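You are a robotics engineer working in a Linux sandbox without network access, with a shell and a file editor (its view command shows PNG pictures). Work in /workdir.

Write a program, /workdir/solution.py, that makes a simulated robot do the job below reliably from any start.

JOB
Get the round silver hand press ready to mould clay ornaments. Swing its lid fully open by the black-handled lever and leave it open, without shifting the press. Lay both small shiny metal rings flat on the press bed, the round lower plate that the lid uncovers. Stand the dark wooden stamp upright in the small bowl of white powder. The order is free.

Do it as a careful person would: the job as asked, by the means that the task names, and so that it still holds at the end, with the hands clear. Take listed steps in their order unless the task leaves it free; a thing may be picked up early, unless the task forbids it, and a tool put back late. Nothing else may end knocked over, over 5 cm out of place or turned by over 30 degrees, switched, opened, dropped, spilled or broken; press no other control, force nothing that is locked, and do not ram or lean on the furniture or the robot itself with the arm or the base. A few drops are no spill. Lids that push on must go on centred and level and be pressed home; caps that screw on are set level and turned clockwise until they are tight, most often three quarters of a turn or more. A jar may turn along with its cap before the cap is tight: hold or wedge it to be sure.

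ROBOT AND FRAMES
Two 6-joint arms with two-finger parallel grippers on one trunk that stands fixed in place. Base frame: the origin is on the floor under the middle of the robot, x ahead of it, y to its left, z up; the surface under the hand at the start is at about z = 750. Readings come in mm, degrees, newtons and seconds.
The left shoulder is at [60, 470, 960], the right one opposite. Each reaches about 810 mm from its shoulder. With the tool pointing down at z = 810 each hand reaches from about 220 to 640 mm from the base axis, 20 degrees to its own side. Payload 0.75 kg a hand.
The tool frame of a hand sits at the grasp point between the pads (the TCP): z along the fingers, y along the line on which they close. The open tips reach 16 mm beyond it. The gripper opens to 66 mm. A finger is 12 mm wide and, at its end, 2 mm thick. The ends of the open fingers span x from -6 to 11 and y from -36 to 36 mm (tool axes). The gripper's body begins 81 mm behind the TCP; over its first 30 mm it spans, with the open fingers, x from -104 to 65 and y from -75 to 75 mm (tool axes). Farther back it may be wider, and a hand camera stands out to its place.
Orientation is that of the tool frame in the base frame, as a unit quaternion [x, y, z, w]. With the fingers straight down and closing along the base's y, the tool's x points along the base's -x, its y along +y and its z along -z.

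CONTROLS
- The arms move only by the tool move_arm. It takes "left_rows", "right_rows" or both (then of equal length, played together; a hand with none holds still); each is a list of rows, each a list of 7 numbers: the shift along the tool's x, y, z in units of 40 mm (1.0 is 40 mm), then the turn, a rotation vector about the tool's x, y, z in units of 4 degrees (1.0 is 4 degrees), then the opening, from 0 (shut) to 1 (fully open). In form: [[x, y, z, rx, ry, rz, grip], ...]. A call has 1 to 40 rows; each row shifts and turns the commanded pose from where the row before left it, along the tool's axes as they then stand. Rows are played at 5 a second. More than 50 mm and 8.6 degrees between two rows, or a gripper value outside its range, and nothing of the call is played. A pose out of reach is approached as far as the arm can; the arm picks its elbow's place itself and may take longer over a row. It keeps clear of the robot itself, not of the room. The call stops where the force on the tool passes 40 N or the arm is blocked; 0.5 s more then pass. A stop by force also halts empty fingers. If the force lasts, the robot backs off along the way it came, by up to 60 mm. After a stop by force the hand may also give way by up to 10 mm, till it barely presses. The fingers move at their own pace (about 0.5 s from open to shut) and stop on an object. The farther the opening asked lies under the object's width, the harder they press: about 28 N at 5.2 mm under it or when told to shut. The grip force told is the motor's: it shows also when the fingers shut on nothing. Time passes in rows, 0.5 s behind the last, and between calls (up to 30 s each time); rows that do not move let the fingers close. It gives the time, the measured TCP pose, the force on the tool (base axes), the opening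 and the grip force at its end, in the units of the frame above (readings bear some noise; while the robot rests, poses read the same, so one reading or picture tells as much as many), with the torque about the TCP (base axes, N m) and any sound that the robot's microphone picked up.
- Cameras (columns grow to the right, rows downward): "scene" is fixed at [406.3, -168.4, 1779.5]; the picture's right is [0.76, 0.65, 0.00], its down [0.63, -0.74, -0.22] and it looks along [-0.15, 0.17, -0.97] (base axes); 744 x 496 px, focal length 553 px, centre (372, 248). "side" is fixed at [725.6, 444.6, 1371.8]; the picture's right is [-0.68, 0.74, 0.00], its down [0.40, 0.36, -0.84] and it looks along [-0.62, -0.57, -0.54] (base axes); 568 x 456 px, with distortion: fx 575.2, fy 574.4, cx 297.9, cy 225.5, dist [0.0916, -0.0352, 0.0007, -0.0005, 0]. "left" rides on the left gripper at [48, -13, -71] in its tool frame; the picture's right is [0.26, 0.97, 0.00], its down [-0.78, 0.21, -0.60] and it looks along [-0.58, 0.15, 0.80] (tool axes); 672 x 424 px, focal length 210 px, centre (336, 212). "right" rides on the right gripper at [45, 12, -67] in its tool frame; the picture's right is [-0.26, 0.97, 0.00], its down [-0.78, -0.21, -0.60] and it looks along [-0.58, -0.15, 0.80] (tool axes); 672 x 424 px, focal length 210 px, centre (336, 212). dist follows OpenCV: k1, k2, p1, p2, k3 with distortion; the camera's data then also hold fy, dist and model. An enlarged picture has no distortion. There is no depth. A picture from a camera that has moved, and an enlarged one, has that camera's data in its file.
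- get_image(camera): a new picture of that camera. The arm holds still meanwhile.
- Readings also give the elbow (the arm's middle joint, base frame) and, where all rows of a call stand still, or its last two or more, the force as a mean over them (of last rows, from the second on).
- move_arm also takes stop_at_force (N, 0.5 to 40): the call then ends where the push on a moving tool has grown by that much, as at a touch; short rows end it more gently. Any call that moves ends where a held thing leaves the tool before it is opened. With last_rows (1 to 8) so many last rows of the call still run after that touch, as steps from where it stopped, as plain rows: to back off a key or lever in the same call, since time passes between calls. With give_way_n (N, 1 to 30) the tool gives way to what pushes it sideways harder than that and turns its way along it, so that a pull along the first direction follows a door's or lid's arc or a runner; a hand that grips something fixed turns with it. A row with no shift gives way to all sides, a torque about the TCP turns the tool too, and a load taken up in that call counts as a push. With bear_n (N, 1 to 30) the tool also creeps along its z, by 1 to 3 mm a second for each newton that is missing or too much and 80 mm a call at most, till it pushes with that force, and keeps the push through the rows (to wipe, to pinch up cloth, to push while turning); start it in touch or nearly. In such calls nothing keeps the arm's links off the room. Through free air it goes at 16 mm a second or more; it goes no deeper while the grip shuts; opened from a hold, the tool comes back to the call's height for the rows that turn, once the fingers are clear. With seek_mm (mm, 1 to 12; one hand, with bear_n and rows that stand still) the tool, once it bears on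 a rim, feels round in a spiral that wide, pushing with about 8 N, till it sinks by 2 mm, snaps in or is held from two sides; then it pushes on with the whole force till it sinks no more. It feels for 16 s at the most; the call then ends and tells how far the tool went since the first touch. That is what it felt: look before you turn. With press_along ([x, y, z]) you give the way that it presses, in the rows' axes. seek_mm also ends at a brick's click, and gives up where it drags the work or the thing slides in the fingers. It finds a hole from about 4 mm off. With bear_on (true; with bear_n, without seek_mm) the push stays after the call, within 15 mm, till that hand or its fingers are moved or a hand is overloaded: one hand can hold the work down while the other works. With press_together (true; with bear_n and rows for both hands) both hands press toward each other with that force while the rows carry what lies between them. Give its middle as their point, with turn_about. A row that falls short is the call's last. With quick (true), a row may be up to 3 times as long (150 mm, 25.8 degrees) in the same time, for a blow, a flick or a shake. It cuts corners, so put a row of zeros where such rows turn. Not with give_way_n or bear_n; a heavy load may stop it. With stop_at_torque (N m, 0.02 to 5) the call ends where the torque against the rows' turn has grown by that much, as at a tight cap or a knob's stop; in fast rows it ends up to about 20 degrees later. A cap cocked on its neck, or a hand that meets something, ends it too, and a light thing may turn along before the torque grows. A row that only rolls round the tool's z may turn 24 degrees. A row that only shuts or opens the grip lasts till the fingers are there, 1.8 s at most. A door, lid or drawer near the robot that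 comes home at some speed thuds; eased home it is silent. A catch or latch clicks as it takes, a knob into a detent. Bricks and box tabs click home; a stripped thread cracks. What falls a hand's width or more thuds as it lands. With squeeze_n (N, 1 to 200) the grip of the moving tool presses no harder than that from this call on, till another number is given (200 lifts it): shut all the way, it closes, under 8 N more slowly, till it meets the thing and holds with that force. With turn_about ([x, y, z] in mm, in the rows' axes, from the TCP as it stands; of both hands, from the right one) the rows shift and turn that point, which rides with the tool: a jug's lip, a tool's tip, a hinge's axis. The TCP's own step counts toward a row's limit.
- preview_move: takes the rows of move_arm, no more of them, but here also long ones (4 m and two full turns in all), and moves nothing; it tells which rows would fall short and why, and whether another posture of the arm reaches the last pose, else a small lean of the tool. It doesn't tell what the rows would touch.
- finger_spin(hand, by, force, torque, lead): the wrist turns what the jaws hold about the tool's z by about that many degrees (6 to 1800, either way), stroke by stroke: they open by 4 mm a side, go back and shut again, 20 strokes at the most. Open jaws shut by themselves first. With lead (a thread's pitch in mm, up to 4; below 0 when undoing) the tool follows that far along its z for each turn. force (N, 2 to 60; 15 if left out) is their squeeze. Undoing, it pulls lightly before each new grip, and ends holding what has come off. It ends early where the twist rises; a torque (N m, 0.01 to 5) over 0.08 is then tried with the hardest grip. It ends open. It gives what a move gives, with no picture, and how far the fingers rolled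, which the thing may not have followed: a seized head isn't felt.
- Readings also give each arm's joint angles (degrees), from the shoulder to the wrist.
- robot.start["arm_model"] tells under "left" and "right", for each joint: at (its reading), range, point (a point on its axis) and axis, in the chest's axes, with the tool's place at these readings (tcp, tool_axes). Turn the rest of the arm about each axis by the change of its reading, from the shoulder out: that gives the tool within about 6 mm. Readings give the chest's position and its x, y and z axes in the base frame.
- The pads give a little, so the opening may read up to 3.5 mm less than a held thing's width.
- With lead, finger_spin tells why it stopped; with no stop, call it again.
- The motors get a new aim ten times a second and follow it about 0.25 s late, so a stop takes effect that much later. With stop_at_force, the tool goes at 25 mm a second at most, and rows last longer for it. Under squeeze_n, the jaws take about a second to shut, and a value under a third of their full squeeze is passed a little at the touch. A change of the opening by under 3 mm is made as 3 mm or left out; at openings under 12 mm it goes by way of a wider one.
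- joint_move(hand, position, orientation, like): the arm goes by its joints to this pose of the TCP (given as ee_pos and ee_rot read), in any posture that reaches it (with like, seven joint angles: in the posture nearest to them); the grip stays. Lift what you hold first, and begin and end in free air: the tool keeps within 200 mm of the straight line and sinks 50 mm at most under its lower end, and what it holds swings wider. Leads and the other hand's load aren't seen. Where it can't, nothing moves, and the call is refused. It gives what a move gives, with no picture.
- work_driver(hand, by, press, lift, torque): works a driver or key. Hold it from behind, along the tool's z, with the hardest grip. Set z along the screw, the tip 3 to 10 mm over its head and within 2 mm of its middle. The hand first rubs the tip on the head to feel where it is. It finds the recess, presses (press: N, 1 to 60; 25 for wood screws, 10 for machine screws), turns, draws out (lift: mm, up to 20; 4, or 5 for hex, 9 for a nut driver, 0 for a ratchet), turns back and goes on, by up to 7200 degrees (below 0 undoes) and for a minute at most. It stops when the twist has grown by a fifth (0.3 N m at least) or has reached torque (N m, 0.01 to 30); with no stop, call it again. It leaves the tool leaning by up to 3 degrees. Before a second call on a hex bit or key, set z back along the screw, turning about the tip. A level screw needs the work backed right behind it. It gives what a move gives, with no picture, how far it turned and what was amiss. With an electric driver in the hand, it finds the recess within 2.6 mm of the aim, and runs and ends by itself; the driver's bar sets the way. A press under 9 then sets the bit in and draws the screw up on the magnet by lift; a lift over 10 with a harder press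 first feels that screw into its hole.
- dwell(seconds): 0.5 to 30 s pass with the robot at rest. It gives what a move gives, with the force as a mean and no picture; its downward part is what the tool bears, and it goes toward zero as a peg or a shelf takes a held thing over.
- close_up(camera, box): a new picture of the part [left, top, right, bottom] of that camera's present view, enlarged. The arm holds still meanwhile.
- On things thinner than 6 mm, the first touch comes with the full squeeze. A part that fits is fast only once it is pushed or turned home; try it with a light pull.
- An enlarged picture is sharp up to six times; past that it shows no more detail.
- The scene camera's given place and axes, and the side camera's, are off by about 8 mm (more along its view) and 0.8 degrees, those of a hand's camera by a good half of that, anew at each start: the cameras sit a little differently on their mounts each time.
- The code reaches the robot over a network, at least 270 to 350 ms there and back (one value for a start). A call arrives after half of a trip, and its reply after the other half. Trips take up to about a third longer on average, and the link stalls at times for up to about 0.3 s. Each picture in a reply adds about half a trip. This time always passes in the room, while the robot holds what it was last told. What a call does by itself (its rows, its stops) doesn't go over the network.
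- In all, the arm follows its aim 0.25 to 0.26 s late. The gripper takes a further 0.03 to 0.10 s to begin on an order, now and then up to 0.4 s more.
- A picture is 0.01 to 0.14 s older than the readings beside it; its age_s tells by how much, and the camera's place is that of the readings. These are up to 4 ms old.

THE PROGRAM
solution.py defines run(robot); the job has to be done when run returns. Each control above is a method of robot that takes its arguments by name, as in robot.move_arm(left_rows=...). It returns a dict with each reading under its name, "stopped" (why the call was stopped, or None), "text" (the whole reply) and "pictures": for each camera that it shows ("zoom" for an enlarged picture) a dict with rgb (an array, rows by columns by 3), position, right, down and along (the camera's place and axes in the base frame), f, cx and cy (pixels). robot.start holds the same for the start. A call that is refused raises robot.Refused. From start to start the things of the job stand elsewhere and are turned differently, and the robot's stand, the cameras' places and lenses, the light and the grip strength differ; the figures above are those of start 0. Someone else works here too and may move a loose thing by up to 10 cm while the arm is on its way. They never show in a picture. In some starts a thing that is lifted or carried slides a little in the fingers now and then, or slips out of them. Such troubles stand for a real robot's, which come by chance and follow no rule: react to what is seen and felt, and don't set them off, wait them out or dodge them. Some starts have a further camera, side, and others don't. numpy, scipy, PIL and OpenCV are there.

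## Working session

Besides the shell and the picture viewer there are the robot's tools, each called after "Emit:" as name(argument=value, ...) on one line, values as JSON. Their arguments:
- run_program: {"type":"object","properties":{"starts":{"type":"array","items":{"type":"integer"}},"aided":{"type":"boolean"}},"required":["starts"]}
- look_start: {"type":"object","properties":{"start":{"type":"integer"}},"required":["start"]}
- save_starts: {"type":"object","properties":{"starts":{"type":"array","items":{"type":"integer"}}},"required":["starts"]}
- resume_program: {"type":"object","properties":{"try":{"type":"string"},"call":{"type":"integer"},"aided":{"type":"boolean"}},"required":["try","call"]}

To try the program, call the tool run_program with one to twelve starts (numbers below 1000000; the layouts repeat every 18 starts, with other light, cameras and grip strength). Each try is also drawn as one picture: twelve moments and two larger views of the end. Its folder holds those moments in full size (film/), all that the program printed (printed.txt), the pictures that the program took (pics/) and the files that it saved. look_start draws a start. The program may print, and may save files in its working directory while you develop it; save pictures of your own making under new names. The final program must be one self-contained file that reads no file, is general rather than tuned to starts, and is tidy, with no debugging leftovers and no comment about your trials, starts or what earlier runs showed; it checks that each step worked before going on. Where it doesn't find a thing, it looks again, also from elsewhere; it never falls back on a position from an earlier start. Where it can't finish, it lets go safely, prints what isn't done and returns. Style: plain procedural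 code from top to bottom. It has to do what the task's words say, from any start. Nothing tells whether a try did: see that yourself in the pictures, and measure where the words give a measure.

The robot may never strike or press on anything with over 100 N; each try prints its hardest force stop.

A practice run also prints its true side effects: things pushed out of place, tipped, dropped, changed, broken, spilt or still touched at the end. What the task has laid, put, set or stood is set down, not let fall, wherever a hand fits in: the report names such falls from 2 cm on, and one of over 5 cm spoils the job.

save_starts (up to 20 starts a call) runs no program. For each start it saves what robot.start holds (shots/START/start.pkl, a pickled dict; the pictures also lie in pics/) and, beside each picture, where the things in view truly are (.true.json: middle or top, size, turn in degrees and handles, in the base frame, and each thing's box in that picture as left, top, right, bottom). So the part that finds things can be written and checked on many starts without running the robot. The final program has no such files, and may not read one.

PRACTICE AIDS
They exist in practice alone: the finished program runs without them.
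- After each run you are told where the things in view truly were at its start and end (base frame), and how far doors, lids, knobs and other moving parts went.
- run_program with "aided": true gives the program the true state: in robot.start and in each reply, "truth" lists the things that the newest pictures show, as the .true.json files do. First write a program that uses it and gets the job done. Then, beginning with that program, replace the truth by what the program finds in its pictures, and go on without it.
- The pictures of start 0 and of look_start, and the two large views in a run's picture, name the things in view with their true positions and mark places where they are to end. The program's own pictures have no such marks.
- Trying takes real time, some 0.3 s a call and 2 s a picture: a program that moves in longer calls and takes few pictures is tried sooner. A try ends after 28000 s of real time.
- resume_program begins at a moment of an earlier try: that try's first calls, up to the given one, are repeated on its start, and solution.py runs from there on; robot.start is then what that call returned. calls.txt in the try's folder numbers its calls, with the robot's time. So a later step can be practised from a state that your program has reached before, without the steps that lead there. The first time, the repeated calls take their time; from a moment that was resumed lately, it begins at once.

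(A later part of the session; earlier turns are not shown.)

View /workdir/dev/m1.png

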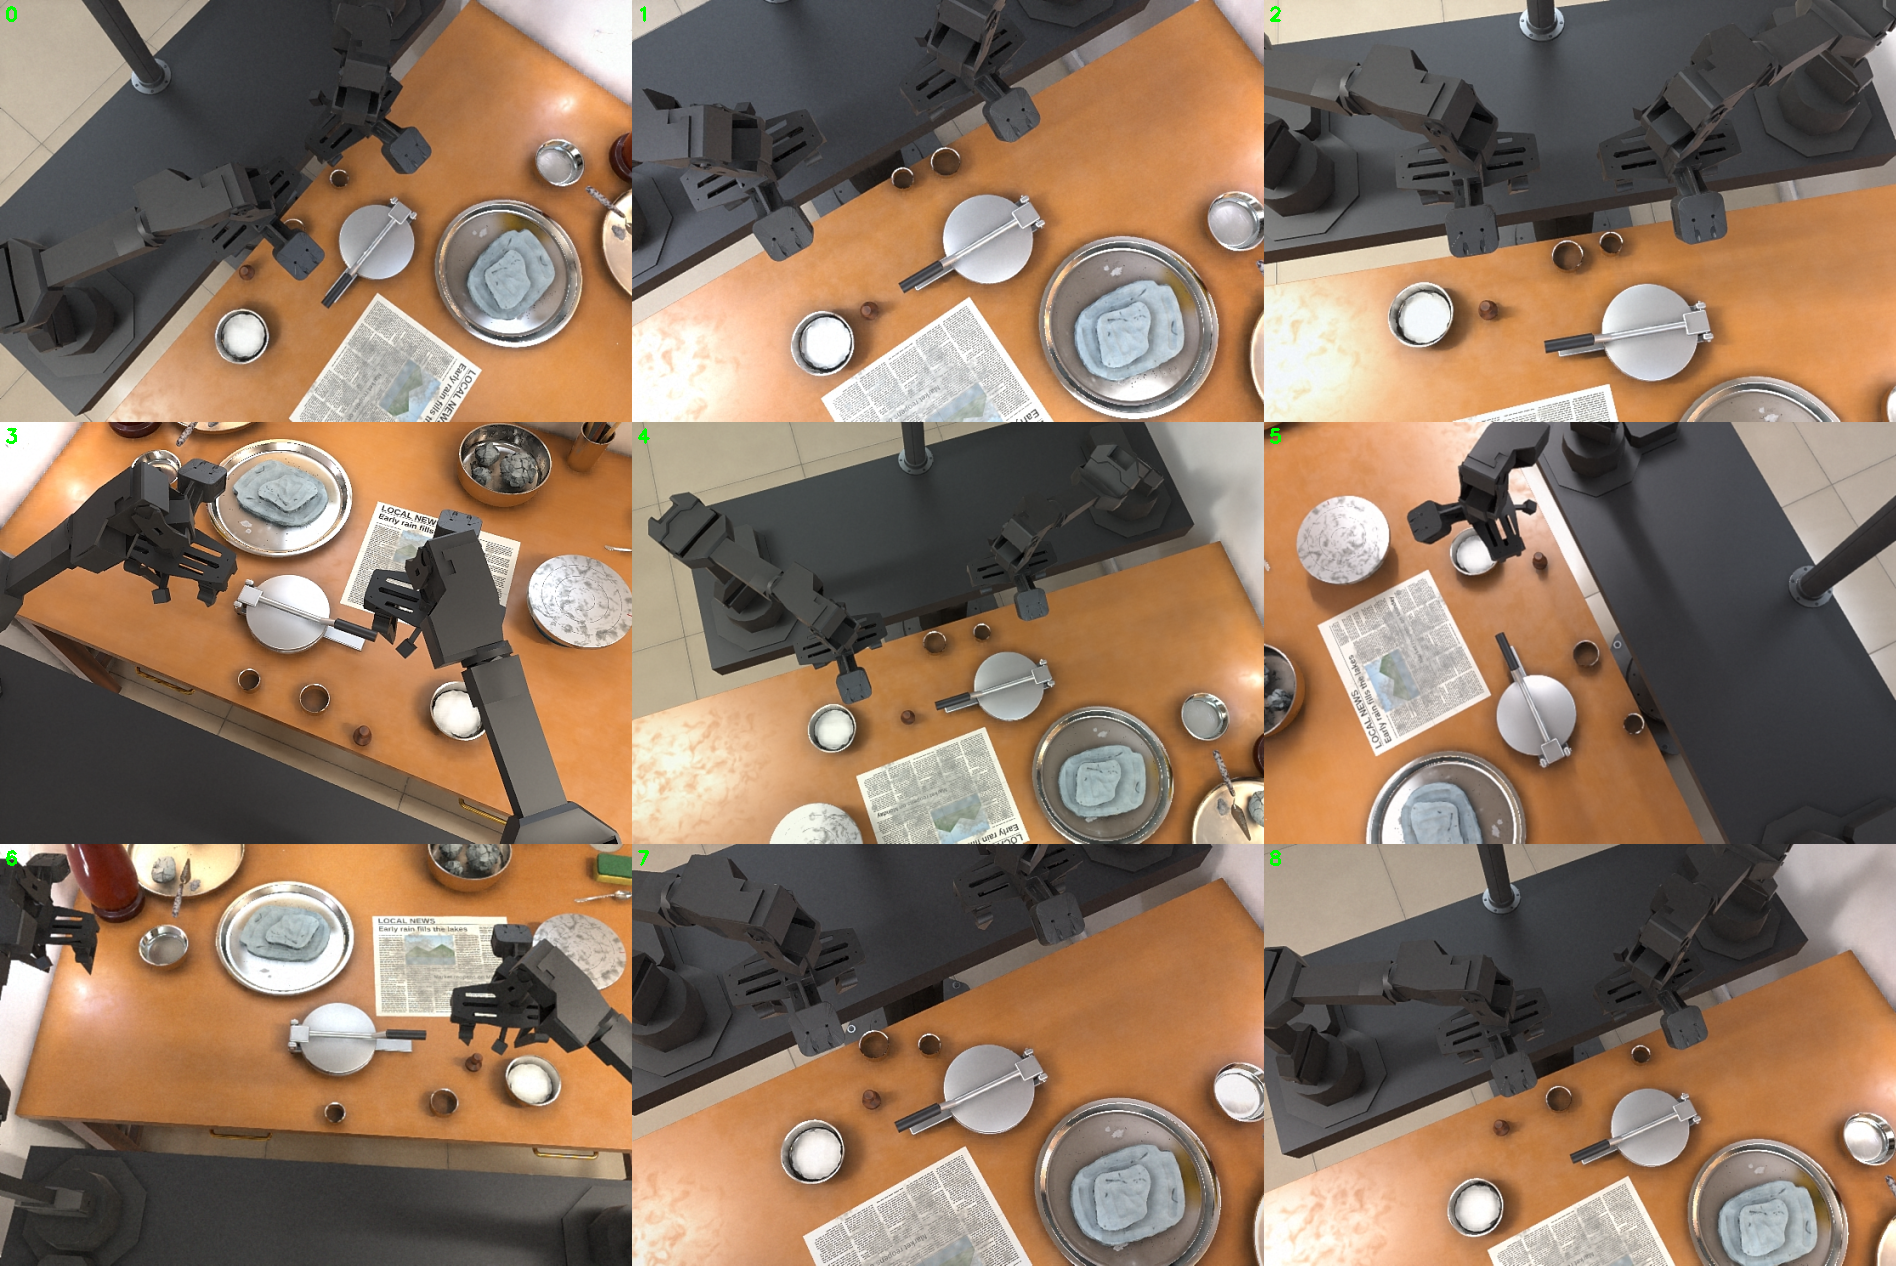

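View /workdir/dev/m2.png

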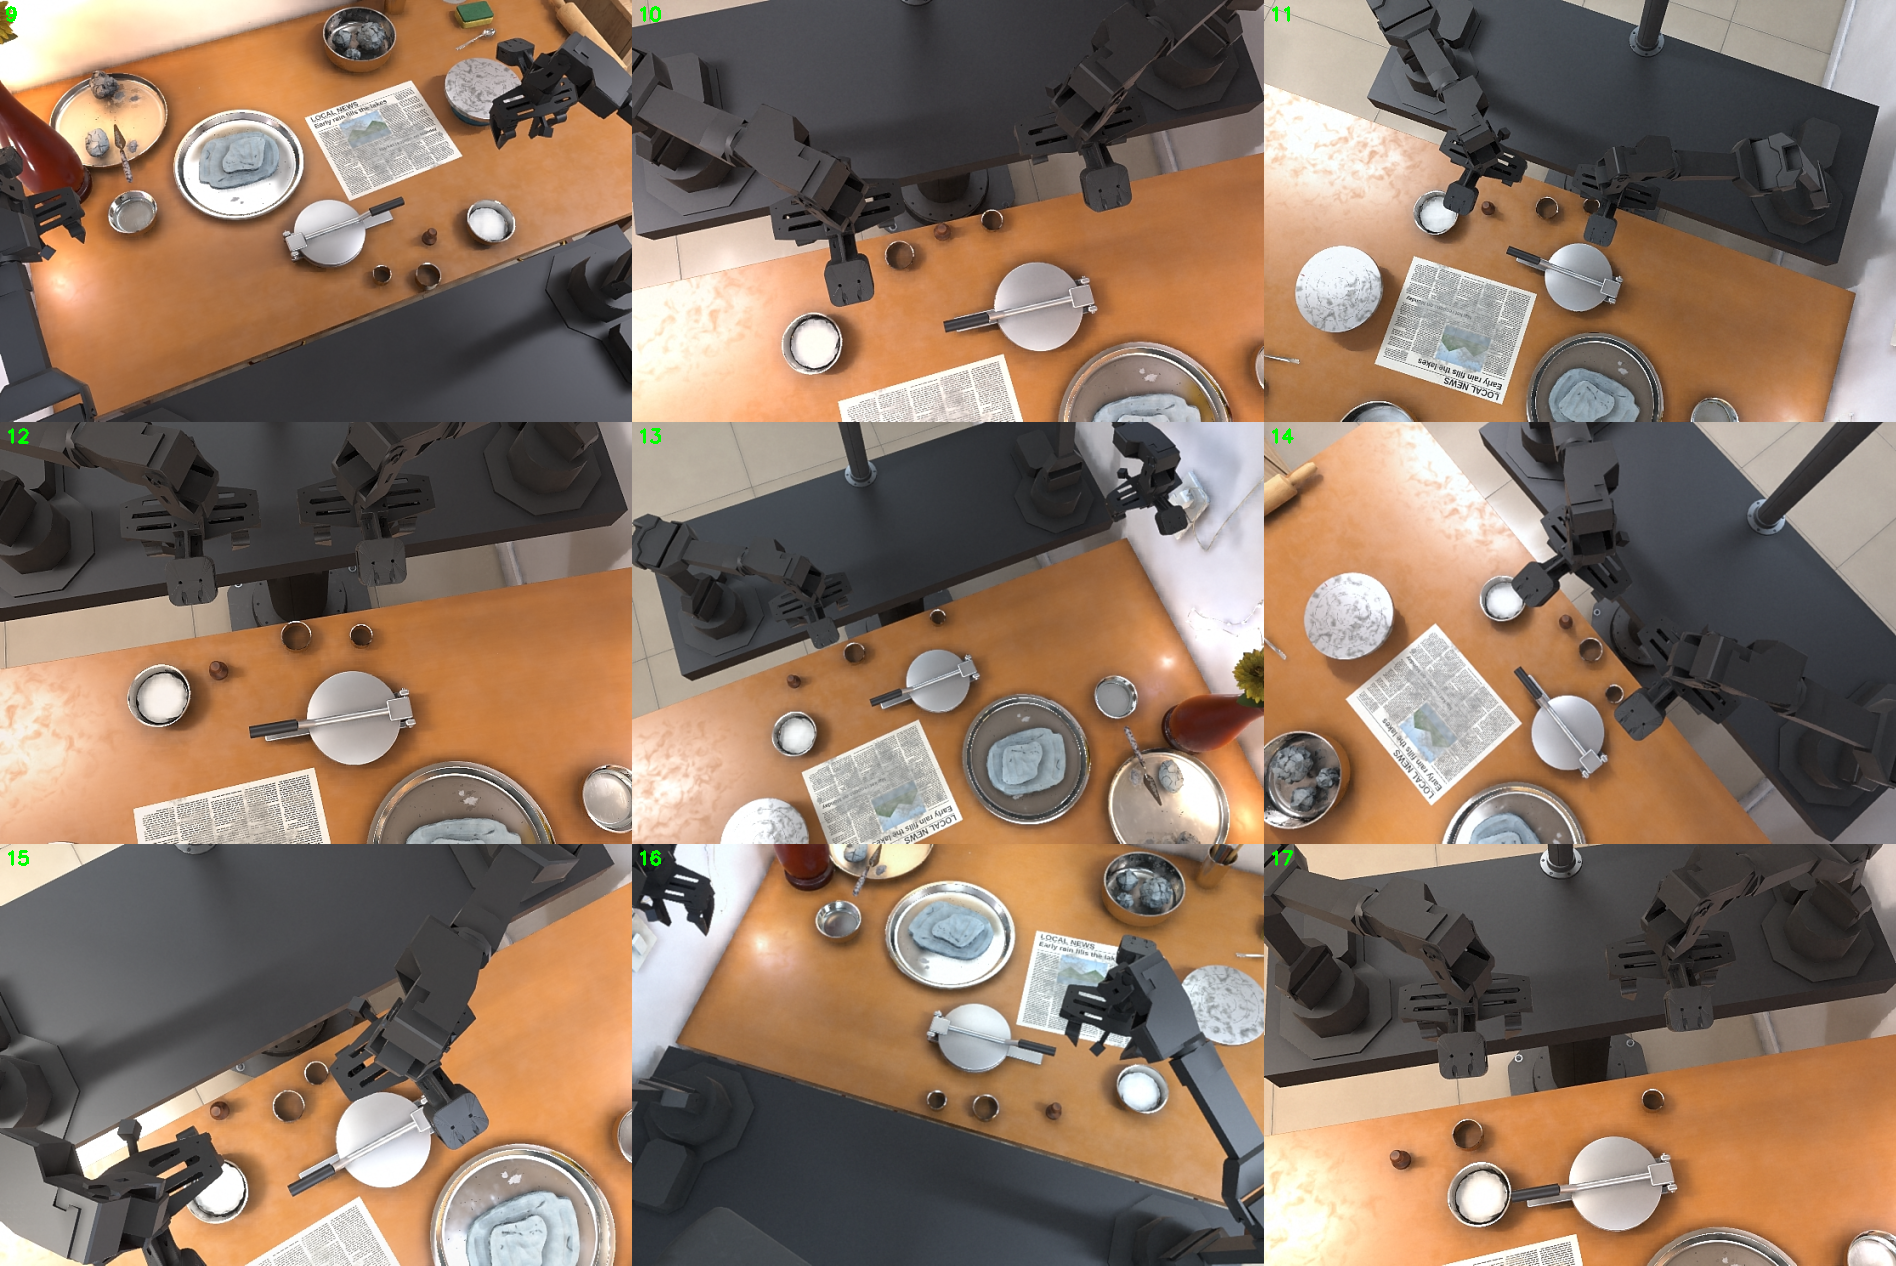

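```bash
cd /workdir; cat > dev/tab.py <<'E'
import json,pickle,glob,sys,numpy as np
def truth(i):
    T={}
    for f in glob.glob(f'shots/{i}/pics/*.true.json'):
        for t in json.load(open(f))['things']: T[t['name']]=t
    return T
if __name__=='__main__':
  for i in sorted(int(d.split('/')[1]) for d in glob.glob('shots/*')):
    T=truth(i); s=pickle.load(open(f'shots/{i}/start.pkl','rb'))
    print(i,list(s['pictures']),'L',s['left_ee_pos'],s['left_ee_rot'],'R',s['right_ee_pos'],s['right_ee_rot'],'chest',s['chest position'],s['arm_model']['left']['point'][1],s['arm_model']['right']['point'][1])
    p=s['pictures']['scene']; print('   scene',p['position'],p['along'],p['f'],p['rgb'].shape, p.get('dist'), [ (c,s['pictures'][c]['f'],s['pictures'][c]['rgb'].shape,s['pictures'][c].get('dist')) for c in ('left','right')])
    for n,t in sorted(T.items()):
        print('     ',n,{k:v for k,v in t.items() if k not in('name','box','moves','tilt')})
E
python3 dev/tab.py
```

```text
0 ['scene', 'right', 'left', 'side'] L [283.6, 64.1, 1126.6] [0.001, 1.0, 0.006, -0.003] R [264.1, -120.6, 1127.7] [0.001, 1.0, -0.004, -0.002] chest [-0.1, -0.0, 959.9] [60.0, 470.0, 0.0] [60.0, -470.0, 0.0]
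   scene [ 406.3 -168.4 1779.5] [-0.1453  0.1715 -0.9744] 552.6 (496, 744, 3) None [('left', 210.3, (424, 672, 3), None), ('right', 210.3, (424, 672, 3), None)]
      chalk bowl {'top': [317.0, -297.0, 754.0], 'size': [65.0, 65.0], 'yaw': 106.0}
      chalk powder bowl {'centre': [317.0, -297.0, 768.0], 'size': [108.0, 105.0, 37.0], 'yaw': 106.0, 'foot_top_z': [750.0, 787.0]}
      flower clay stamp {'centre': [233.0, -192.0, 773.0], 'size': [34.0, 34.0, 47.0], 'yaw': 11.0, 'foot_top_z': [750.0, 797.0]}
      hand press {'centre': [410.0, 12.0, 771.0], 'size': [164.0, 264.0, 42.0], 'yaw': 0.0, 'foot_top_z': [750.0, 792.0]}
      middle ring form {'centre': [254.0, -59.0, 762.0], 'size': [56.0, 56.0, 25.0], 'yaw': -120.0, 'foot_top_z': [750.0, 775.0]}
      press bed {'top': [410.0, 40.0, 771.0], 'size': [110.0, 110.0], 'yaw': 0.0}
      press lid {'centre': [410.0, 28.0, 786.0], 'handles': [[410.0, -105.0, 810.0]], 'axis': [-1.0, 0.0, 0.0], 'pivot': [410.0, 135.0, 784.0], 'now': -0.0, 'shut_open': [0.0, 105.0]}
      small ring form {'centre': [256.0, 101.0, 762.0], 'size': [42.0, 42.0, 25.0], 'yaw': -167.0, 'foot_top_z': [750.0, 775.0]}
1 ['scene', 'right', 'left', 'side'] L [268.9, 110.6, 1126.8] [0.0, 1.0, 0.006, -0.002] R [258.7, -132.7, 1149.5] [0.001, 1.0, -0.005, 0.0] chest [0.1, 0.0, 960.1] [60.0, 470.0, 0.0] [60.0, -470.0, 0.0]
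   scene [ 515.3  -51.2 1822.7] [-0.1618  0.0999 -0.9818] 681.4 (496, 744, 3) None [('left', 210.3, (424, 672, 3), None), ('right', 210.3, (424, 672, 3), None)]
      chalk bowl {'top': [419.0, -257.0, 754.0], 'size': [65.0, 65.0], 'yaw': 84.0}
      chalk powder bowl {'centre': [419.0, -257.0, 768.0], 'size': [108.0, 105.0, 37.0], 'yaw': 84.0, 'foot_top_z': [750.0, 787.0]}
      flower clay stamp {'centre': [410.0, -162.0, 773.0], 'size': [34.0, 34.0, 47.0], 'yaw': 71.0, 'foot_top_z': [750.0, 797.0]}
      hand press {'centre': [410.0, 62.0, 771.0], 'size': [164.0, 264.0, 42.0], 'yaw': 0.0, 'foot_top_z': [750.0, 792.0]}
      middle ring form {'centre': [244.0, 100.0, 762.0], 'size': [56.0, 56.0, 25.0], 'yaw': -130.0, 'foot_top_z': [750.0, 775.0]}
      press bed {'top': [410.0, 90.0, 771.0], 'size': [110.0, 110.0], 'yaw': 0.0}
      press lid {'centre': [410.0, 78.0, 786.0], 'handles': [[410.0, -55.0, 810.0]], 'axis': [-1.0, 0.0, 0.0], 'pivot': [410.0, 185.0, 784.0], 'now': -0.0, 'shut_open': [0.0, 105.0]}
      small ring form {'centre': [230.0, 14.0, 762.0], 'size': [42.0, 42.0, 25.0], 'yaw': -178.0, 'foot_top_z': [750.0, 775.0]}
2 ['scene', 'right', 'left', 'side'] L [279.2, 81.1, 1127.2] [0.0, 1.0, 0.005, -0.003] R [257.0, -135.2, 1127.1] [-0.001, 1.0, -0.006, -0.003] chest [0.1, -0.2, 960.1] [60.0, 470.0, 0.0] [60.0, -470.0, 0.0]
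   scene [ 520.1  -68.  1771.4] [-0.3372  0.0614 -0.9394] 681.4 (496, 744, 3) None [('left', 210.3, (424, 672, 3), None), ('right', 210.3, (424, 672, 3), None)]
      chalk bowl {'top': [316.0, -291.0, 754.0], 'size': [65.0, 65.0], 'yaw': 47.0}
      chalk powder bowl {'centre': [316.0, -291.0, 768.0], 'size': [108.0, 105.0, 37.0], 'yaw': 47.0, 'foot_top_z': [750.0, 787.0]}
      flower clay stamp {'centre': [323.0, -180.0, 773.0], 'size': [34.0, 34.0, 47.0], 'yaw': -33.0, 'foot_top_z': [750.0, 797.0]}
      hand press {'centre': [410.0, 62.0, 771.0], 'size': [164.0, 264.0, 42.0], 'yaw': 0.0, 'foot_top_z': [750.0, 792.0]}
      middle ring form {'centre': [252.0, -26.0, 762.0], 'size': [56.0, 56.0, 25.0], 'yaw': -104.0, 'foot_top_z': [750.0, 775.0]}
      press bed {'top': [410.0, 90.0, 771.0], 'size': [110.0, 110.0], 'yaw': 0.0}
      press lid {'centre': [410.0, 78.0, 786.0], 'handles': [[410.0, -55.0, 810.0]], 'axis': [-1.0, 0.0, 0.0], 'pivot': [410.0, 185.0, 784.0], 'now': -0.0, 'shut_open': [0.0, 105.0]}
      small ring form {'centre': [242.0, 56.0, 762.0], 'size': [42.0, 42.0, 25.0], 'yaw': -17.0, 'foot_top_z': [750.0, 775.0]}
3 ['scene', 'right', 'left', 'side'] L [287.1, 48.3, 1127.1] [0.0, 1.0, 0.005, -0.003] R [326.8, -261.7, 1127.6] [0.0, 1.0, -0.003, -0.004] chest [0.3, 0.0, 960.0] [60.0, 470.0, 0.0] [60.0, -470.0, 0.0]
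   scene [  19.  -239.7 1770.8] [ 0.3843  0.1575 -0.9097] 666.2 (496, 744, 3) None [('left', 210.3, (424, 672, 3), None), ('right', 210.3, (424, 672, 3), None)]
      chalk bowl {'top': [395.0, -379.0, 754.0], 'size': [65.0, 65.0], 'yaw': 74.0}
      chalk powder bowl {'centre': [395.0, -379.0, 768.0], 'size': [108.0, 105.0, 37.0], 'yaw': 74.0, 'foot_top_z': [750.0, 787.0]}
      flower clay stamp {'centre': [289.0, -231.0, 773.0], 'size': [34.0, 34.0, 47.0], 'yaw': 66.0, 'foot_top_z': [750.0, 797.0]}
      hand press {'centre': [460.0, -38.0, 771.0], 'size': [164.0, 264.0, 42.0], 'yaw': 0.0, 'foot_top_z': [750.0, 792.0]}
      middle ring form {'centre': [318.0, -125.0, 762.0], 'size': [56.0, 56.0, 25.0], 'yaw': -6.0, 'foot_top_z': [750.0, 775.0]}
      press bed {'top': [460.0, -10.0, 771.0], 'size': [110.0, 110.0], 'yaw': 0.0}
      press lid {'centre': [460.0, -22.0, 786.0], 'handles': [[460.0, -155.0, 810.0]], 'axis': [-1.0, 0.0, 0.0], 'pivot': [460.0, 85.0, 784.0], 'now': -0.0, 'shut_open': [0.0, 105.0]}
      small ring form {'centre': [305.0, 2.0, 762.0], 'size': [42.0, 42.0, 25.0], 'yaw': -110.0, 'foot_top_z': [750.0, 775.0]}
4 ['scene', 'right', 'left', 'side'] L [286.7, 47.0, 1126.9] [0.0, 1.0, 0.004, -0.003] R [323.5, -266.1, 1127.6] [0.0, 1.0, -0.004, -0.003] chest [-0.3, -0.0, 960.1] [60.0, 470.0, 0.0] [60.0, -470.0, 0.0]
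   scene [ 625.8 -186.1 2140.9] [-0.291   0.092  -0.9523] 681.4 (496, 744, 3) None [('left', 210.3, (424, 672, 3), None), ('right', 210.3, (424, 672, 3), None)]
      chalk bowl {'top': [381.0, -382.0, 754.0], 'size': [65.0, 65.0], 'yaw': 163.0}
      chalk powder bowl {'centre': [381.0, -382.0, 768.0], 'size': [108.0, 105.0, 37.0], 'yaw': 163.0, 'foot_top_z': [750.0, 787.0]}
      flower clay stamp {'centre': [406.0, -209.0, 773.0], 'size': [34.0, 34.0, 47.0], 'yaw': 111.0, 'foot_top_z': [750.0, 797.0]}
      hand press {'centre': [410.0, 12.0, 771.0], 'size': [164.0, 264.0, 42.0], 'yaw': 0.0, 'foot_top_z': [750.0, 792.0]}
      middle ring form {'centre': [254.0, -95.0, 762.0], 'size': [56.0, 56.0, 25.0], 'yaw': -19.0, 'foot_top_z': [750.0, 775.0]}
      press bed {'top': [410.0, 40.0, 771.0], 'size': [110.0, 110.0], 'yaw': 0.0}
      press lid {'centre': [410.0, 28.0, 786.0], 'handles': [[410.0, -105.0, 810.0]], 'axis': [-1.0, 0.0, 0.0], 'pivot': [410.0, 135.0, 784.0], 'now': -0.0, 'shut_open': [0.0, 105.0]}
      small ring form {'centre': [264.0, 23.0, 762.0], 'size': [42.0, 42.0, 25.0], 'yaw': 49.0, 'foot_top_z': [750.0, 775.0]}
5 ['scene', 'right', 'left', 'side'] L [396.7, 470.5, 1122.6] [0.001, 1.0, -0.001, -0.005] R [325.8, -262.4, 1128.0] [-0.001, 1.0, -0.002, -0.004] chest [-0.0, -0.0, 960.1] [60.0, 470.0, 0.0] [60.0, -470.0, 0.0]
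   scene [ 346.9  121.6 1976.1] [-0.0903 -0.1919 -0.9772] 681.4 (496, 744, 3) None [('left', 210.3, (424, 672, 3), None), ('right', 210.3, (424, 672, 3), None)]
      chalk bowl {'top': [385.0, -392.0, 754.0], 'size': [65.0, 65.0], 'yaw': -88.0}
      chalk powder bowl {'centre': [385.0, -392.0, 768.0], 'size': [108.0, 105.0, 37.0], 'yaw': -88.0, 'foot_top_z': [750.0, 787.0]}
      flower clay stamp {'centre': [265.0, -317.0, 773.0], 'size': [34.0, 34.0, 47.0], 'yaw': -154.0, 'foot_top_z': [750.0, 797.0]}
      hand press {'centre': [410.0, -38.0, 771.0], 'size': [164.0, 264.0, 42.0], 'yaw': 0.0, 'foot_top_z': [750.0, 792.0]}
      middle ring form {'centre': [262.0, -83.0, 762.0], 'size': [56.0, 56.0, 25.0], 'yaw': -156.0, 'foot_top_z': [750.0, 775.0]}
      press bed {'top': [410.0, -10.0, 771.0], 'size': [110.0, 110.0], 'yaw': 0.0}
      press lid {'centre': [410.0, -22.0, 786.0], 'handles': [[410.0, -155.0, 810.0]], 'axis': [-1.0, 0.0, 0.0], 'pivot': [410.0, 85.0, 784.0], 'now': -0.0, 'shut_open': [0.0, 105.0]}
      small ring form {'centre': [236.0, 92.0, 762.0], 'size': [42.0, 42.0, 25.0], 'yaw': -172.0, 'foot_top_z': [750.0, 775.0]}
      small steel bowl {'centre': [618.0, 398.0, 768.0], 'size': [108.0, 105.0, 37.0], 'yaw': -90.0, 'foot_top_z': [750.0, 787.0]}
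      socket switch {'centre': [300.0, 633.0, 1022.0], 'handles': [[300.0, 628.0, 1034.0]], 'axis': [1.0, 0.0, 0.0], 'pivot': [300.0, 635.0, 1022.0], 'now': 8.0, 'shut_open': [-8.0, 8.0]}
      string lights lead {'centre': [378.0, 635.0, 1170.0], 'corners': [[413.0, 648.0, 1060.0], [413.0, 648.0, 1051.0], [298.0, 622.0, 1146.0], [298.0, 622.0, 1146.0]], 'top_z': 1365.0}
      tall vase {'centre': [759.0, 538.0, 963.0], 'size': [132.0, 132.0, 427.0], 'yaw': -90.0, 'foot_top_z': [750.0, 1177.0]}
6 ['scene', 'right', 'left', 'side'] L [397.0, 469.9, 1122.4] [0.001, 1.0, 0.0, -0.005] R [303.0, -183.6, 1127.2] [-0.001, 1.0, -0.005, -0.003] chest [0.0, 0.2, 960.1] [60.0, 470.0, 0.0] [60.0, -470.0, 0.0]
   scene [ -72.    51.8 1877.2] [ 0.402   0.0268 -0.9153] 681.4 (496, 744, 3) None [('left', 210.3, (424, 672, 3), None), ('right', 210.3, (424, 672, 3), None)]
      chalk bowl {'top': [385.0, -362.0, 754.0], 'size': [65.0, 65.0], 'yaw': -11.0}
      chalk powder bowl {'centre': [385.0, -362.0, 768.0], 'size': [108.0, 105.0, 37.0], 'yaw': -11.0, 'foot_top_z': [750.0, 787.0]}
      flower clay stamp {'centre': [425.0, -249.0, 773.0], 'size': [34.0, 34.0, 47.0], 'yaw': 94.0, 'foot_top_z': [750.0, 797.0]}
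      middle ring form {'centre': [331.0, -182.0, 762.0], 'size': [56.0, 56.0, 25.0], 'yaw': -20.0, 'foot_top_z': [750.0, 775.0]}
      press bed {'top': [460.0, 40.0, 771.0], 'size': [110.0, 110.0], 'yaw': 0.0}
      press lid {'centre': [460.0, 28.0, 786.0], 'handles': [[460.0, -105.0, 810.0]], 'axis': [-1.0, 0.0, 0.0], 'pivot': [460.0, 135.0, 784.0], 'now': -0.0, 'shut_open': [0.0, 105.0]}
      small ring form {'centre': [295.0, 38.0, 762.0], 'size': [42.0, 42.0, 25.0], 'yaw': -106.0, 'foot_top_z': [750.0, 775.0]}
      socket switch {'centre': [350.0, 683.0, 1022.0], 'handles': [[350.0, 678.0, 1034.0]], 'axis': [1.0, 0.0, 0.0], 'pivot': [350.0, 685.0, 1022.0], 'now': 8.0, 'shut_open': [-8.0, 8.0]}
      string lights lead {'centre': [428.0, 685.0, 1170.0], 'corners': [[463.0, 698.0, 1060.0], [463.0, 698.0, 1051.0], [348.0, 672.0, 1146.0], [348.0, 672.0, 1146.0]], 'top_z': 1365.0}
      string lights plug {'centre': [350.0, 685.0, 1110.0], 'size': [30.0, 36.0, 43.0], 'yaw': 0.0, 'foot_top_z': [1092.0, 1128.0]}
7 ['scene', 'right', 'left', 'side'] L [284.3, 60.0, 1126.4] [0.001, 1.0, 0.005, -0.003] R [282.3, -214.5, 1127.1] [0.0, 1.0, -0.005, -0.004] chest [0.0, 0.0, 960.0] [60.0, 470.0, 0.0] [60.0, -470.0, 0.0]
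   scene [ 623.5 -191.5 1794. ] [-0.2906  0.1401 -0.9465] 681.4 (496, 744, 3) None [('left', 210.3, (424, 672, 3), None), ('right', 210.3, (424, 672, 3), None)]
      chalk bowl {'top': [379.0, -338.0, 754.0], 'size': [65.0, 65.0], 'yaw': 52.0}
      chalk powder bowl {'centre': [379.0, -338.0, 768.0], 'size': [108.0, 105.0, 37.0], 'yaw': 52.0, 'foot_top_z': [750.0, 787.0]}
      flower clay stamp {'centre': [332.0, -210.0, 773.0], 'size': [34.0, 34.0, 47.0], 'yaw': -81.0, 'foot_top_z': [750.0, 797.0]}
      hand press {'centre': [410.0, -38.0, 771.0], 'size': [164.0, 264.0, 42.0], 'yaw': 0.0, 'foot_top_z': [750.0, 792.0]}
      middle ring form {'centre': [241.0, -163.0, 762.0], 'size': [56.0, 56.0, 25.0], 'yaw': 128.0, 'foot_top_z': [750.0, 775.0]}
      press bed {'top': [410.0, -10.0, 771.0], 'size': [110.0, 110.0], 'yaw': 0.0}
      press lid {'centre': [410.0, -22.0, 786.0], 'handles': [[410.0, -155.0, 810.0]], 'axis': [-1.0, 0.0, 0.0], 'pivot': [410.0, 85.0, 784.0], 'now': -0.0, 'shut_open': [0.0, 105.0]}
      small ring form {'centre': [286.0, -70.0, 762.0], 'size': [42.0, 42.0, 25.0], 'yaw': -172.0, 'foot_top_z': [750.0, 775.0]}
8 ['scene', 'right', 'left', 'side'] L [278.6, 80.9, 1126.3] [0.001, 1.0, 0.006, -0.004] R [257.6, -133.7, 1127.8] [0.0, 1.0, -0.005, -0.003] chest [0.1, -0.1, 960.0] [60.0, 470.0, 0.0] [60.0, -470.0, 0.0]
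   scene [ 531.4 -129.2 1797.3] [-0.2943  0.1266 -0.9473] 586.0 (496, 744, 3) None [('left', 210.3, (424, 672, 3), None), ('right', 210.3, (424, 672, 3), None)]
      chalk bowl {'top': [416.0, -300.0, 754.0], 'size': [65.0, 65.0], 'yaw': -91.0}
      chalk powder bowl {'centre': [416.0, -300.0, 768.0], 'size': [108.0, 105.0, 37.0], 'yaw': -91.0, 'foot_top_z': [750.0, 787.0]}
      flower clay stamp {'centre': [282.0, -199.0, 773.0], 'size': [34.0, 34.0, 47.0], 'yaw': -30.0, 'foot_top_z': [750.0, 797.0]}
      hand press {'centre': [410.0, 62.0, 771.0], 'size': [164.0, 264.0, 42.0], 'yaw': 0.0, 'foot_top_z': [750.0, 792.0]}
      middle ring form {'centre': [276.0, -62.0, 762.0], 'size': [56.0, 56.0, 25.0], 'yaw': -92.0, 'foot_top_z': [750.0, 775.0]}
      press bed {'top': [410.0, 90.0, 771.0], 'size': [110.0, 110.0], 'yaw': 0.0}
      press lid {'centre': [410.0, 78.0, 786.0], 'handles': [[410.0, -55.0, 810.0]], 'axis': [-1.0, 0.0, 0.0], 'pivot': [410.0, 185.0, 784.0], 'now': -0.0, 'shut_open': [0.0, 105.0]}
      small ring form {'centre': [256.0, 145.0, 762.0], 'size': [42.0, 42.0, 25.0], 'yaw': 150.0, 'foot_top_z': [750.0, 775.0]}
9 ['scene', 'right', 'left', 'side'] L [396.6, 470.6, 1124.9] [0.0, 1.0, -0.001, -0.004] R [323.7, -316.1, 1128.7] [0.0, 1.0, -0.002, -0.004] chest [0.1, -0.0, 960.1] [60.0, 470.0, 0.0] [60.0, -470.0, 0.0]
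   scene [ -55.8  216.7 1895.6] [ 0.4235 -0.1615 -0.8914] 636.8 (496, 744, 3) None [('left', 210.3, (424, 672, 3), None), ('right', 210.3, (424, 672, 3), None)]
      chalk bowl {'top': [301.0, -371.0, 754.0], 'size': [65.0, 65.0], 'yaw': 54.0}
      chalk powder bowl {'centre': [301.0, -371.0, 768.0], 'size': [108.0, 105.0, 37.0], 'yaw': 54.0, 'foot_top_z': [750.0, 787.0]}
      flower clay stamp {'centre': [321.0, -226.0, 773.0], 'size': [34.0, 34.0, 47.0], 'yaw': -112.0, 'foot_top_z': [750.0, 797.0]}
      middle ring form {'centre': [236.0, -178.0, 762.0], 'size': [56.0, 56.0, 25.0], 'yaw': -153.0, 'foot_top_z': [750.0, 775.0]}
      press bed {'top': [410.0, -10.0, 771.0], 'size': [110.0, 110.0], 'yaw': 0.0}
      press lid {'centre': [410.0, -22.0, 786.0], 'handles': [[410.0, -155.0, 810.0]], 'axis': [-1.0, 0.0, 0.0], 'pivot': [410.0, 85.0, 784.0], 'now': -0.0, 'shut_open': [0.0, 105.0]}
      small ring form {'centre': [275.0, -82.0, 762.0], 'size': [42.0, 42.0, 25.0], 'yaw': -3.0, 'foot_top_z': [750.0, 775.0]}
      small steel bowl {'centre': [618.0, 398.0, 768.0], 'size': [108.0, 105.0, 37.0], 'yaw': -90.0, 'foot_top_z': [750.0, 787.0]}
      socket switch {'centre': [300.0, 633.0, 1022.0], 'handles': [[300.0, 628.0, 1034.0]], 'axis': [1.0, 0.0, 0.0], 'pivot': [300.0, 635.0, 1022.0], 'now': 8.0, 'shut_open': [-8.0, 8.0]}
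      string lights lead {'centre': [378.0, 635.0, 1170.0], 'corners': [[413.0, 648.0, 1060.0], [413.0, 648.0, 1051.0], [298.0, 622.0, 1146.0], [298.0, 622.0, 1146.0]], 'top_z': 1365.0}
      string lights plug {'centre': [300.0, 635.0, 1110.0], 'size': [30.0, 36.0, 43.0], 'yaw': 0.0, 'foot_top_z': [1092.0, 1128.0]}
      tall vase {'centre': [759.0, 538.0, 963.0], 'size': [132.0, 132.0, 427.0], 'yaw': -90.0, 'foot_top_z': [750.0, 1177.0]}
      yellow flower bunch {'centre': [759.0, 521.0, 1105.0], 'size': [203.0, 241.0, 686.0], 'yaw': -90.0, 'foot_top_z': [761.0, 1449.0]}
10 ['scene', 'right', 'left', 'side'] L [264.2, 120.3, 1127.2] [0.0, 1.0, 0.006, -0.004] R [305.0, -180.7, 1127.5] [0.001, 1.0, -0.005, -0.003] chest [0.1, -0.0, 960.0] [60.0, 470.0, 0.0] [60.0, -470.0, 0.0]
   scene [ 468.5  -75.2 1847.5] [-0.2154  0.0468 -0.9754] 666.4 (496, 744, 3) None [('left', 210.3, (424, 672, 3), None), ('right', 210.3, (424, 672, 3), None)]
      chalk bowl {'top': [435.0, -333.0, 754.0], 'size': [65.0, 65.0], 'yaw': -43.0}
      chalk powder bowl {'centre': [435.0, -333.0, 768.0], 'size': [108.0, 105.0, 37.0], 'yaw': -43.0, 'foot_top_z': [750.0, 787.0]}
      flower clay stamp {'centre': [280.0, -55.0, 773.0], 'size': [34.0, 34.0, 47.0], 'yaw': 152.0, 'foot_top_z': [750.0, 797.0]}
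      hand press {'centre': [460.0, 62.0, 771.0], 'size': [164.0, 264.0, 42.0], 'yaw': 0.0, 'foot_top_z': [750.0, 792.0]}
      middle ring form {'centre': [309.0, -145.0, 762.0], 'size': [56.0, 56.0, 25.0], 'yaw': -86.0, 'foot_top_z': [750.0, 775.0]}
      press bed {'top': [460.0, 90.0, 771.0], 'size': [110.0, 110.0], 'yaw': 0.0}
      press lid {'centre': [460.0, 78.0, 786.0], 'handles': [[460.0, -55.0, 810.0]], 'axis': [-1.0, 0.0, 0.0], 'pivot': [460.0, 185.0, 784.0], 'now': -0.0, 'shut_open': [0.0, 105.0]}
      small ring form {'centre': [281.0, 44.0, 762.0], 'size': [42.0, 42.0, 25.0], 'yaw': -138.0, 'foot_top_z': [750.0, 775.0]}
11 ['scene', 'right', 'left', 'side'] L [283.1, 66.4, 1126.2] [0.0, 1.0, 0.007, -0.004] R [306.5, -177.3, 1127.3] [0.0, 1.0, -0.004, -0.004] chest [-0.0, 0.0, 960.0] [60.0, 470.0, 0.0] [60.0, -470.0, 0.0]
   scene [ 552.4   71.8 2189.1] [-0.1904 -0.0685 -0.9793] 681.4 (496, 744, 3) None [('left', 210.3, (424, 672, 3), None), ('right', 210.3, (424, 672, 3), None)]
      chalk bowl {'top': [381.0, -344.0, 754.0], 'size': [65.0, 65.0], 'yaw': 29.0}
      chalk powder bowl {'centre': [381.0, -344.0, 768.0], 'size': [108.0, 105.0, 37.0], 'yaw': 29.0, 'foot_top_z': [750.0, 787.0]}
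      flower clay stamp {'centre': [324.0, -233.0, 773.0], 'size': [34.0, 34.0, 47.0], 'yaw': 133.0, 'foot_top_z': [750.0, 797.0]}
      hand press {'centre': [410.0, 12.0, 771.0], 'size': [164.0, 264.0, 42.0], 'yaw': 0.0, 'foot_top_z': [750.0, 792.0]}
      middle ring form {'centre': [275.0, -93.0, 762.0], 'size': [56.0, 56.0, 25.0], 'yaw': -159.0, 'foot_top_z': [750.0, 775.0]}
      press bed {'top': [410.0, 40.0, 771.0], 'size': [110.0, 110.0], 'yaw': 0.0}
      press lid {'centre': [410.0, 28.0, 786.0], 'handles': [[410.0, -105.0, 810.0]], 'axis': [-1.0, 0.0, 0.0], 'pivot': [410.0, 135.0, 784.0], 'now': -0.0, 'shut_open': [0.0, 105.0]}
      small ring form {'centre': [232.0, 10.0, 762.0], 'size': [42.0, 42.0, 25.0], 'yaw': 80.0, 'foot_top_z': [750.0, 775.0]}
12 ['scene', 'right', 'left', 'side'] L [282.8, 68.0, 1126.6] [0.0, 1.0, 0.006, -0.003] R [259.5, -130.3, 1127.4] [0.001, 1.0, -0.005, -0.001] chest [0.0, 0.2, 960.0] [60.0, 470.0, 0.0] [60.0, -470.0, 0.0]
   scene [ 583.6  -48.9 1791.3] [-0.2829  0.0472 -0.958 ] 681.4 (496, 744, 3) None [('left', 210.3, (424, 672, 3), None), ('right', 210.3, (424, 672, 3), None)]
      chalk bowl {'top': [366.0, -291.0, 754.0], 'size': [65.0, 65.0], 'yaw': -102.0}
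      chalk powder bowl {'centre': [366.0, -291.0, 768.0], 'size': [108.0, 105.0, 37.0], 'yaw': -102.0, 'foot_top_z': [750.0, 787.0]}
      flower clay stamp {'centre': [333.0, -186.0, 773.0], 'size': [34.0, 34.0, 47.0], 'yaw': 105.0, 'foot_top_z': [750.0, 797.0]}
      hand press {'centre': [460.0, 12.0, 771.0], 'size': [164.0, 264.0, 42.0], 'yaw': 0.0, 'foot_top_z': [750.0, 792.0]}
      middle ring form {'centre': [295.0, -36.0, 762.0], 'size': [56.0, 56.0, 25.0], 'yaw': -63.0, 'foot_top_z': [750.0, 775.0]}
      press bed {'top': [460.0, 40.0, 771.0], 'size': [110.0, 110.0], 'yaw': 0.0}
      press lid {'centre': [460.0, 28.0, 786.0], 'handles': [[460.0, -105.0, 810.0]], 'axis': [-1.0, 0.0, 0.0], 'pivot': [460.0, 135.0, 784.0], 'now': -0.0, 'shut_open': [0.0, 105.0]}
      small ring form {'centre': [314.0, 82.0, 762.0], 'size': [42.0, 42.0, 25.0], 'yaw': -92.0, 'foot_top_z': [750.0, 775.0]}
13 ['scene', 'right', 'left', 'side'] L [300.4, 469.6, 1157.6] [-0.001, 1.0, 0.001, -0.004] R [284.2, -211.7, 1154.5] [-0.001, 1.0, -0.004, -0.004] chest [-0.0, 0.1, 960.0] [60.0, 470.0, 0.0] [60.0, -470.0, 0.0]
   scene [ 725.3 -125.6 2237.7] [-0.2953  0.1214 -0.9477] 681.4 (496, 744, 3) None [('left', 210.3, (424, 672, 3), None), ('right', 210.3, (424, 672, 3), None)]
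      chalk bowl {'top': [407.0, -394.0, 754.0], 'size': [65.0, 65.0], 'yaw': 35.0}
      flower clay stamp {'centre': [271.0, -360.0, 773.0], 'size': [34.0, 34.0, 47.0], 'yaw': 103.0, 'foot_top_z': [750.0, 797.0]}
      middle ring form {'centre': [259.0, -188.0, 762.0], 'size': [56.0, 56.0, 25.0], 'yaw': 58.0, 'foot_top_z': [750.0, 775.0]}
      press bed {'top': [410.0, -10.0, 771.0], 'size': [110.0, 110.0], 'yaw': 0.0}
      press lid {'centre': [410.0, -22.0, 786.0], 'handles': [[410.0, -155.0, 810.0]], 'axis': [-1.0, 0.0, 0.0], 'pivot': [410.0, 85.0, 784.0], 'now': -0.0, 'shut_open': [0.0, 105.0]}
      small ring form {'centre': [246.0, 53.0, 762.0], 'size': [42.0, 42.0, 25.0], 'yaw': -156.0, 'foot_top_z': [750.0, 775.0]}
      socket switch {'centre': [300.0, 633.0, 1022.0], 'handles': [[300.0, 628.0, 1034.0]], 'axis': [1.0, 0.0, 0.0], 'pivot': [300.0, 635.0, 1022.0], 'now': 8.0, 'shut_open': [-8.0, 8.0]}
      string lights lead {'centre': [378.0, 635.0, 1170.0], 'corners': [[413.0, 648.0, 1060.0], [413.0, 648.0, 1051.0], [298.0, 622.0, 1146.0], [298.0, 622.0, 1146.0]], 'top_z': 1365.0}
      string lights plug {'centre': [300.0, 635.0, 1110.0], 'size': [30.0, 36.0, 43.0], 'yaw': 0.0, 'foot_top_z': [1092.0, 1128.0]}
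14 ['scene', 'right', 'left', 'side'] L [267.6, 112.4, 1148.5] [0.001, 1.0, 0.005, -0.005] R [273.1, -98.8, 1127.0] [0.0, 1.0, -0.005, -0.004] chest [0.0, -0.0, 960.1] [60.0, 470.0, 0.0] [60.0, -470.0, 0.0]
   scene [ 415.1   60.7 1797.1] [-0.1055 -0.13   -0.9859] 512.5 (496, 744, 3) None [('left', 210.3, (424, 672, 3), None), ('right', 210.3, (424, 672, 3), None)]
      chalk bowl {'top': [384.0, -248.0, 754.0], 'size': [65.0, 65.0], 'yaw': -150.0}
      chalk powder bowl {'centre': [384.0, -248.0, 768.0], 'size': [108.0, 105.0, 37.0], 'yaw': -150.0, 'foot_top_z': [750.0, 787.0]}
      flower clay stamp {'centre': [302.0, -114.0, 773.0], 'size': [34.0, 34.0, 47.0], 'yaw': 155.0, 'foot_top_z': [750.0, 797.0]}
      hand press {'centre': [460.0, 62.0, 771.0], 'size': [164.0, 264.0, 42.0], 'yaw': 0.0, 'foot_top_z': [750.0, 792.0]}
      middle ring form {'centre': [300.0, -23.0, 762.0], 'size': [56.0, 56.0, 25.0], 'yaw': -75.0, 'foot_top_z': [750.0, 775.0]}
      press bed {'top': [460.0, 90.0, 771.0], 'size': [110.0, 110.0], 'yaw': 0.0}
      press lid {'centre': [460.0, 78.0, 786.0], 'handles': [[460.0, -55.0, 810.0]], 'axis': [-1.0, 0.0, 0.0], 'pivot': [460.0, 185.0, 784.0], 'now': -0.0, 'shut_open': [0.0, 105.0]}
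      small ring form {'centre': [323.0, 91.0, 762.0], 'size': [42.0, 42.0, 25.0], 'yaw': 76.0, 'foot_top_z': [750.0, 775.0]}
15 ['scene', 'right', 'left', 'side'] L [281.8, 72.3, 1125.9] [0.001, 1.0, 0.006, -0.003] R [291.3, -201.9, 1162.6] [-0.001, 1.0, -0.005, -0.003] chest [-0.1, -0.0, 960.0] [60.0, 470.0, 0.0] [60.0, -470.0, 0.0]
   scene [ 290.1  -33.8 1799.9] [-0.0788  0.0407 -0.9961] 681.4 (496, 744, 3) None [('left', 210.3, (424, 672, 3), None), ('right', 210.3, (424, 672, 3), None)]
      chalk bowl {'top': [353.0, -255.0, 754.0], 'size': [65.0, 65.0], 'yaw': 107.0}
      chalk powder bowl {'centre': [353.0, -255.0, 768.0], 'size': [108.0, 105.0, 37.0], 'yaw': 107.0, 'foot_top_z': [750.0, 787.0]}
      flower clay stamp {'centre': [233.0, -192.0, 773.0], 'size': [34.0, 34.0, 47.0], 'yaw': 17.0, 'foot_top_z': [750.0, 797.0]}
      hand press {'centre': [410.0, 12.0, 771.0], 'size': [164.0, 264.0, 42.0], 'yaw': 0.0, 'foot_top_z': [750.0, 792.0]}
      middle ring form {'centre': [283.0, -79.0, 762.0], 'size': [56.0, 56.0, 25.0], 'yaw': -89.0, 'foot_top_z': [750.0, 775.0]}
      press bed {'top': [410.0, 40.0, 771.0], 'size': [110.0, 110.0], 'yaw': 0.0}
      press lid {'centre': [410.0, 28.0, 786.0], 'handles': [[410.0, -105.0, 810.0]], 'axis': [-1.0, 0.0, 0.0], 'pivot': [410.0, 135.0, 784.0], 'now': -0.0, 'shut_open': [0.0, 105.0]}
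      small ring form {'centre': [254.0, -9.0, 762.0], 'size': [42.0, 42.0, 25.0], 'yaw': 140.0, 'foot_top_z': [750.0, 775.0]}
16 ['scene', 'right', 'left', 'side'] L [300.0, 470.7, 1157.3] [-0.001, 1.0, 0.0, -0.005] R [278.9, -219.7, 1151.3] [0.001, 1.0, -0.003, -0.003] chest [-0.0, 0.1, 959.9] [60.0, 470.0, 0.0] [60.0, -470.0, 0.0]
   scene [-106.1 -106.  1908.2] [ 0.3777  0.1197 -0.9181] 643.5 (496, 744, 3) None [('left', 210.3, (424, 672, 3), None), ('right', 210.3, (424, 672, 3), None)]
      chalk bowl {'top': [394.0, -391.0, 754.0], 'size': [65.0, 65.0], 'yaw': 14.0}
      chalk powder bowl {'centre': [394.0, -391.0, 768.0], 'size': [108.0, 105.0, 37.0], 'yaw': 14.0, 'foot_top_z': [750.0, 787.0]}
      flower clay stamp {'centre': [296.0, -221.0, 773.0], 'size': [34.0, 34.0, 47.0], 'yaw': -70.0, 'foot_top_z': [750.0, 797.0]}
      middle ring form {'centre': [259.0, -78.0, 762.0], 'size': [56.0, 56.0, 25.0], 'yaw': -145.0, 'foot_top_z': [750.0, 775.0]}
      press bed {'top': [410.0, -10.0, 771.0], 'size': [110.0, 110.0], 'yaw': 0.0}
      press lid {'centre': [410.0, -22.0, 786.0], 'handles': [[410.0, -155.0, 810.0]], 'axis': [-1.0, 0.0, 0.0], 'pivot': [410.0, 85.0, 784.0], 'now': -0.0, 'shut_open': [0.0, 105.0]}
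      small ring form {'centre': [244.0, 28.0, 762.0], 'size': [42.0, 42.0, 25.0], 'yaw': 128.0, 'foot_top_z': [750.0, 775.0]}
      socket switch {'centre': [300.0, 633.0, 1022.0], 'handles': [[300.0, 628.0, 1034.0]], 'axis': [1.0, 0.0, 0.0], 'pivot': [300.0, 635.0, 1022.0], 'now': 8.0, 'shut_open': [-8.0, 8.0]}
      string lights lead {'centre': [378.0, 635.0, 1170.0], 'corners': [[413.0, 648.0, 1060.0], [413.0, 648.0, 1051.0], [298.0, 622.0, 1146.0], [298.0, 622.0, 1146.0]], 'top_z': 1365.0}
      string lights plug {'centre': [300.0, 635.0, 1110.0], 'size': [30.0, 36.0, 43.0], 'yaw': 0.0, 'foot_top_z': [1092.0, 1128.0]}
17 ['scene', 'right', 'left', 'side'] L [281.5, 72.2, 1126.3] [0.001, 1.0, 0.006, -0.003] R [302.1, -184.1, 1127.5] [-0.002, 1.0, -0.004, -0.003] chest [-0.0, 0.1, 959.9] [60.0, 470.0, 0.0] [60.0, -470.0, 0.0]
   scene [ 629.4  -97.4 1800.9] [-0.3739  0.0606 -0.9255] 681.4 (496, 744, 3) None [('left', 210.3, (424, 672, 3), None), ('right', 210.3, (424, 672, 3), None)]
      chalk bowl {'top': [441.0, -247.0, 754.0], 'size': [65.0, 65.0], 'yaw': -90.0}
      chalk powder bowl {'centre': [441.0, -247.0, 768.0], 'size': [108.0, 105.0, 37.0], 'yaw': -90.0, 'foot_top_z': [750.0, 787.0]}
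      flower clay stamp {'centre': [351.0, -386.0, 773.0], 'size': [34.0, 34.0, 47.0], 'yaw': 154.0, 'foot_top_z': [750.0, 797.0]}
      hand press {'centre': [460.0, -38.0, 771.0], 'size': [164.0, 264.0, 42.0], 'yaw': 0.0, 'foot_top_z': [750.0, 792.0]}
      middle ring form {'centre': [327.0, -260.0, 762.0], 'size': [56.0, 56.0, 25.0], 'yaw': -129.0, 'foot_top_z': [750.0, 775.0]}
      press bed {'top': [460.0, -10.0, 771.0], 'size': [110.0, 110.0], 'yaw': 0.0}
      press lid {'centre': [460.0, -22.0, 786.0], 'handles': [[460.0, -155.0, 810.0]], 'axis': [-1.0, 0.0, 0.0], 'pivot': [460.0, 85.0, 784.0], 'now': -0.0, 'shut_open': [0.0, 105.0]}
      small ring form {'centre': [320.0, 89.0, 762.0], 'size': [42.0, 42.0, 25.0], 'yaw': 0.0, 'foot_top_z': [750.0, 775.0]}
```

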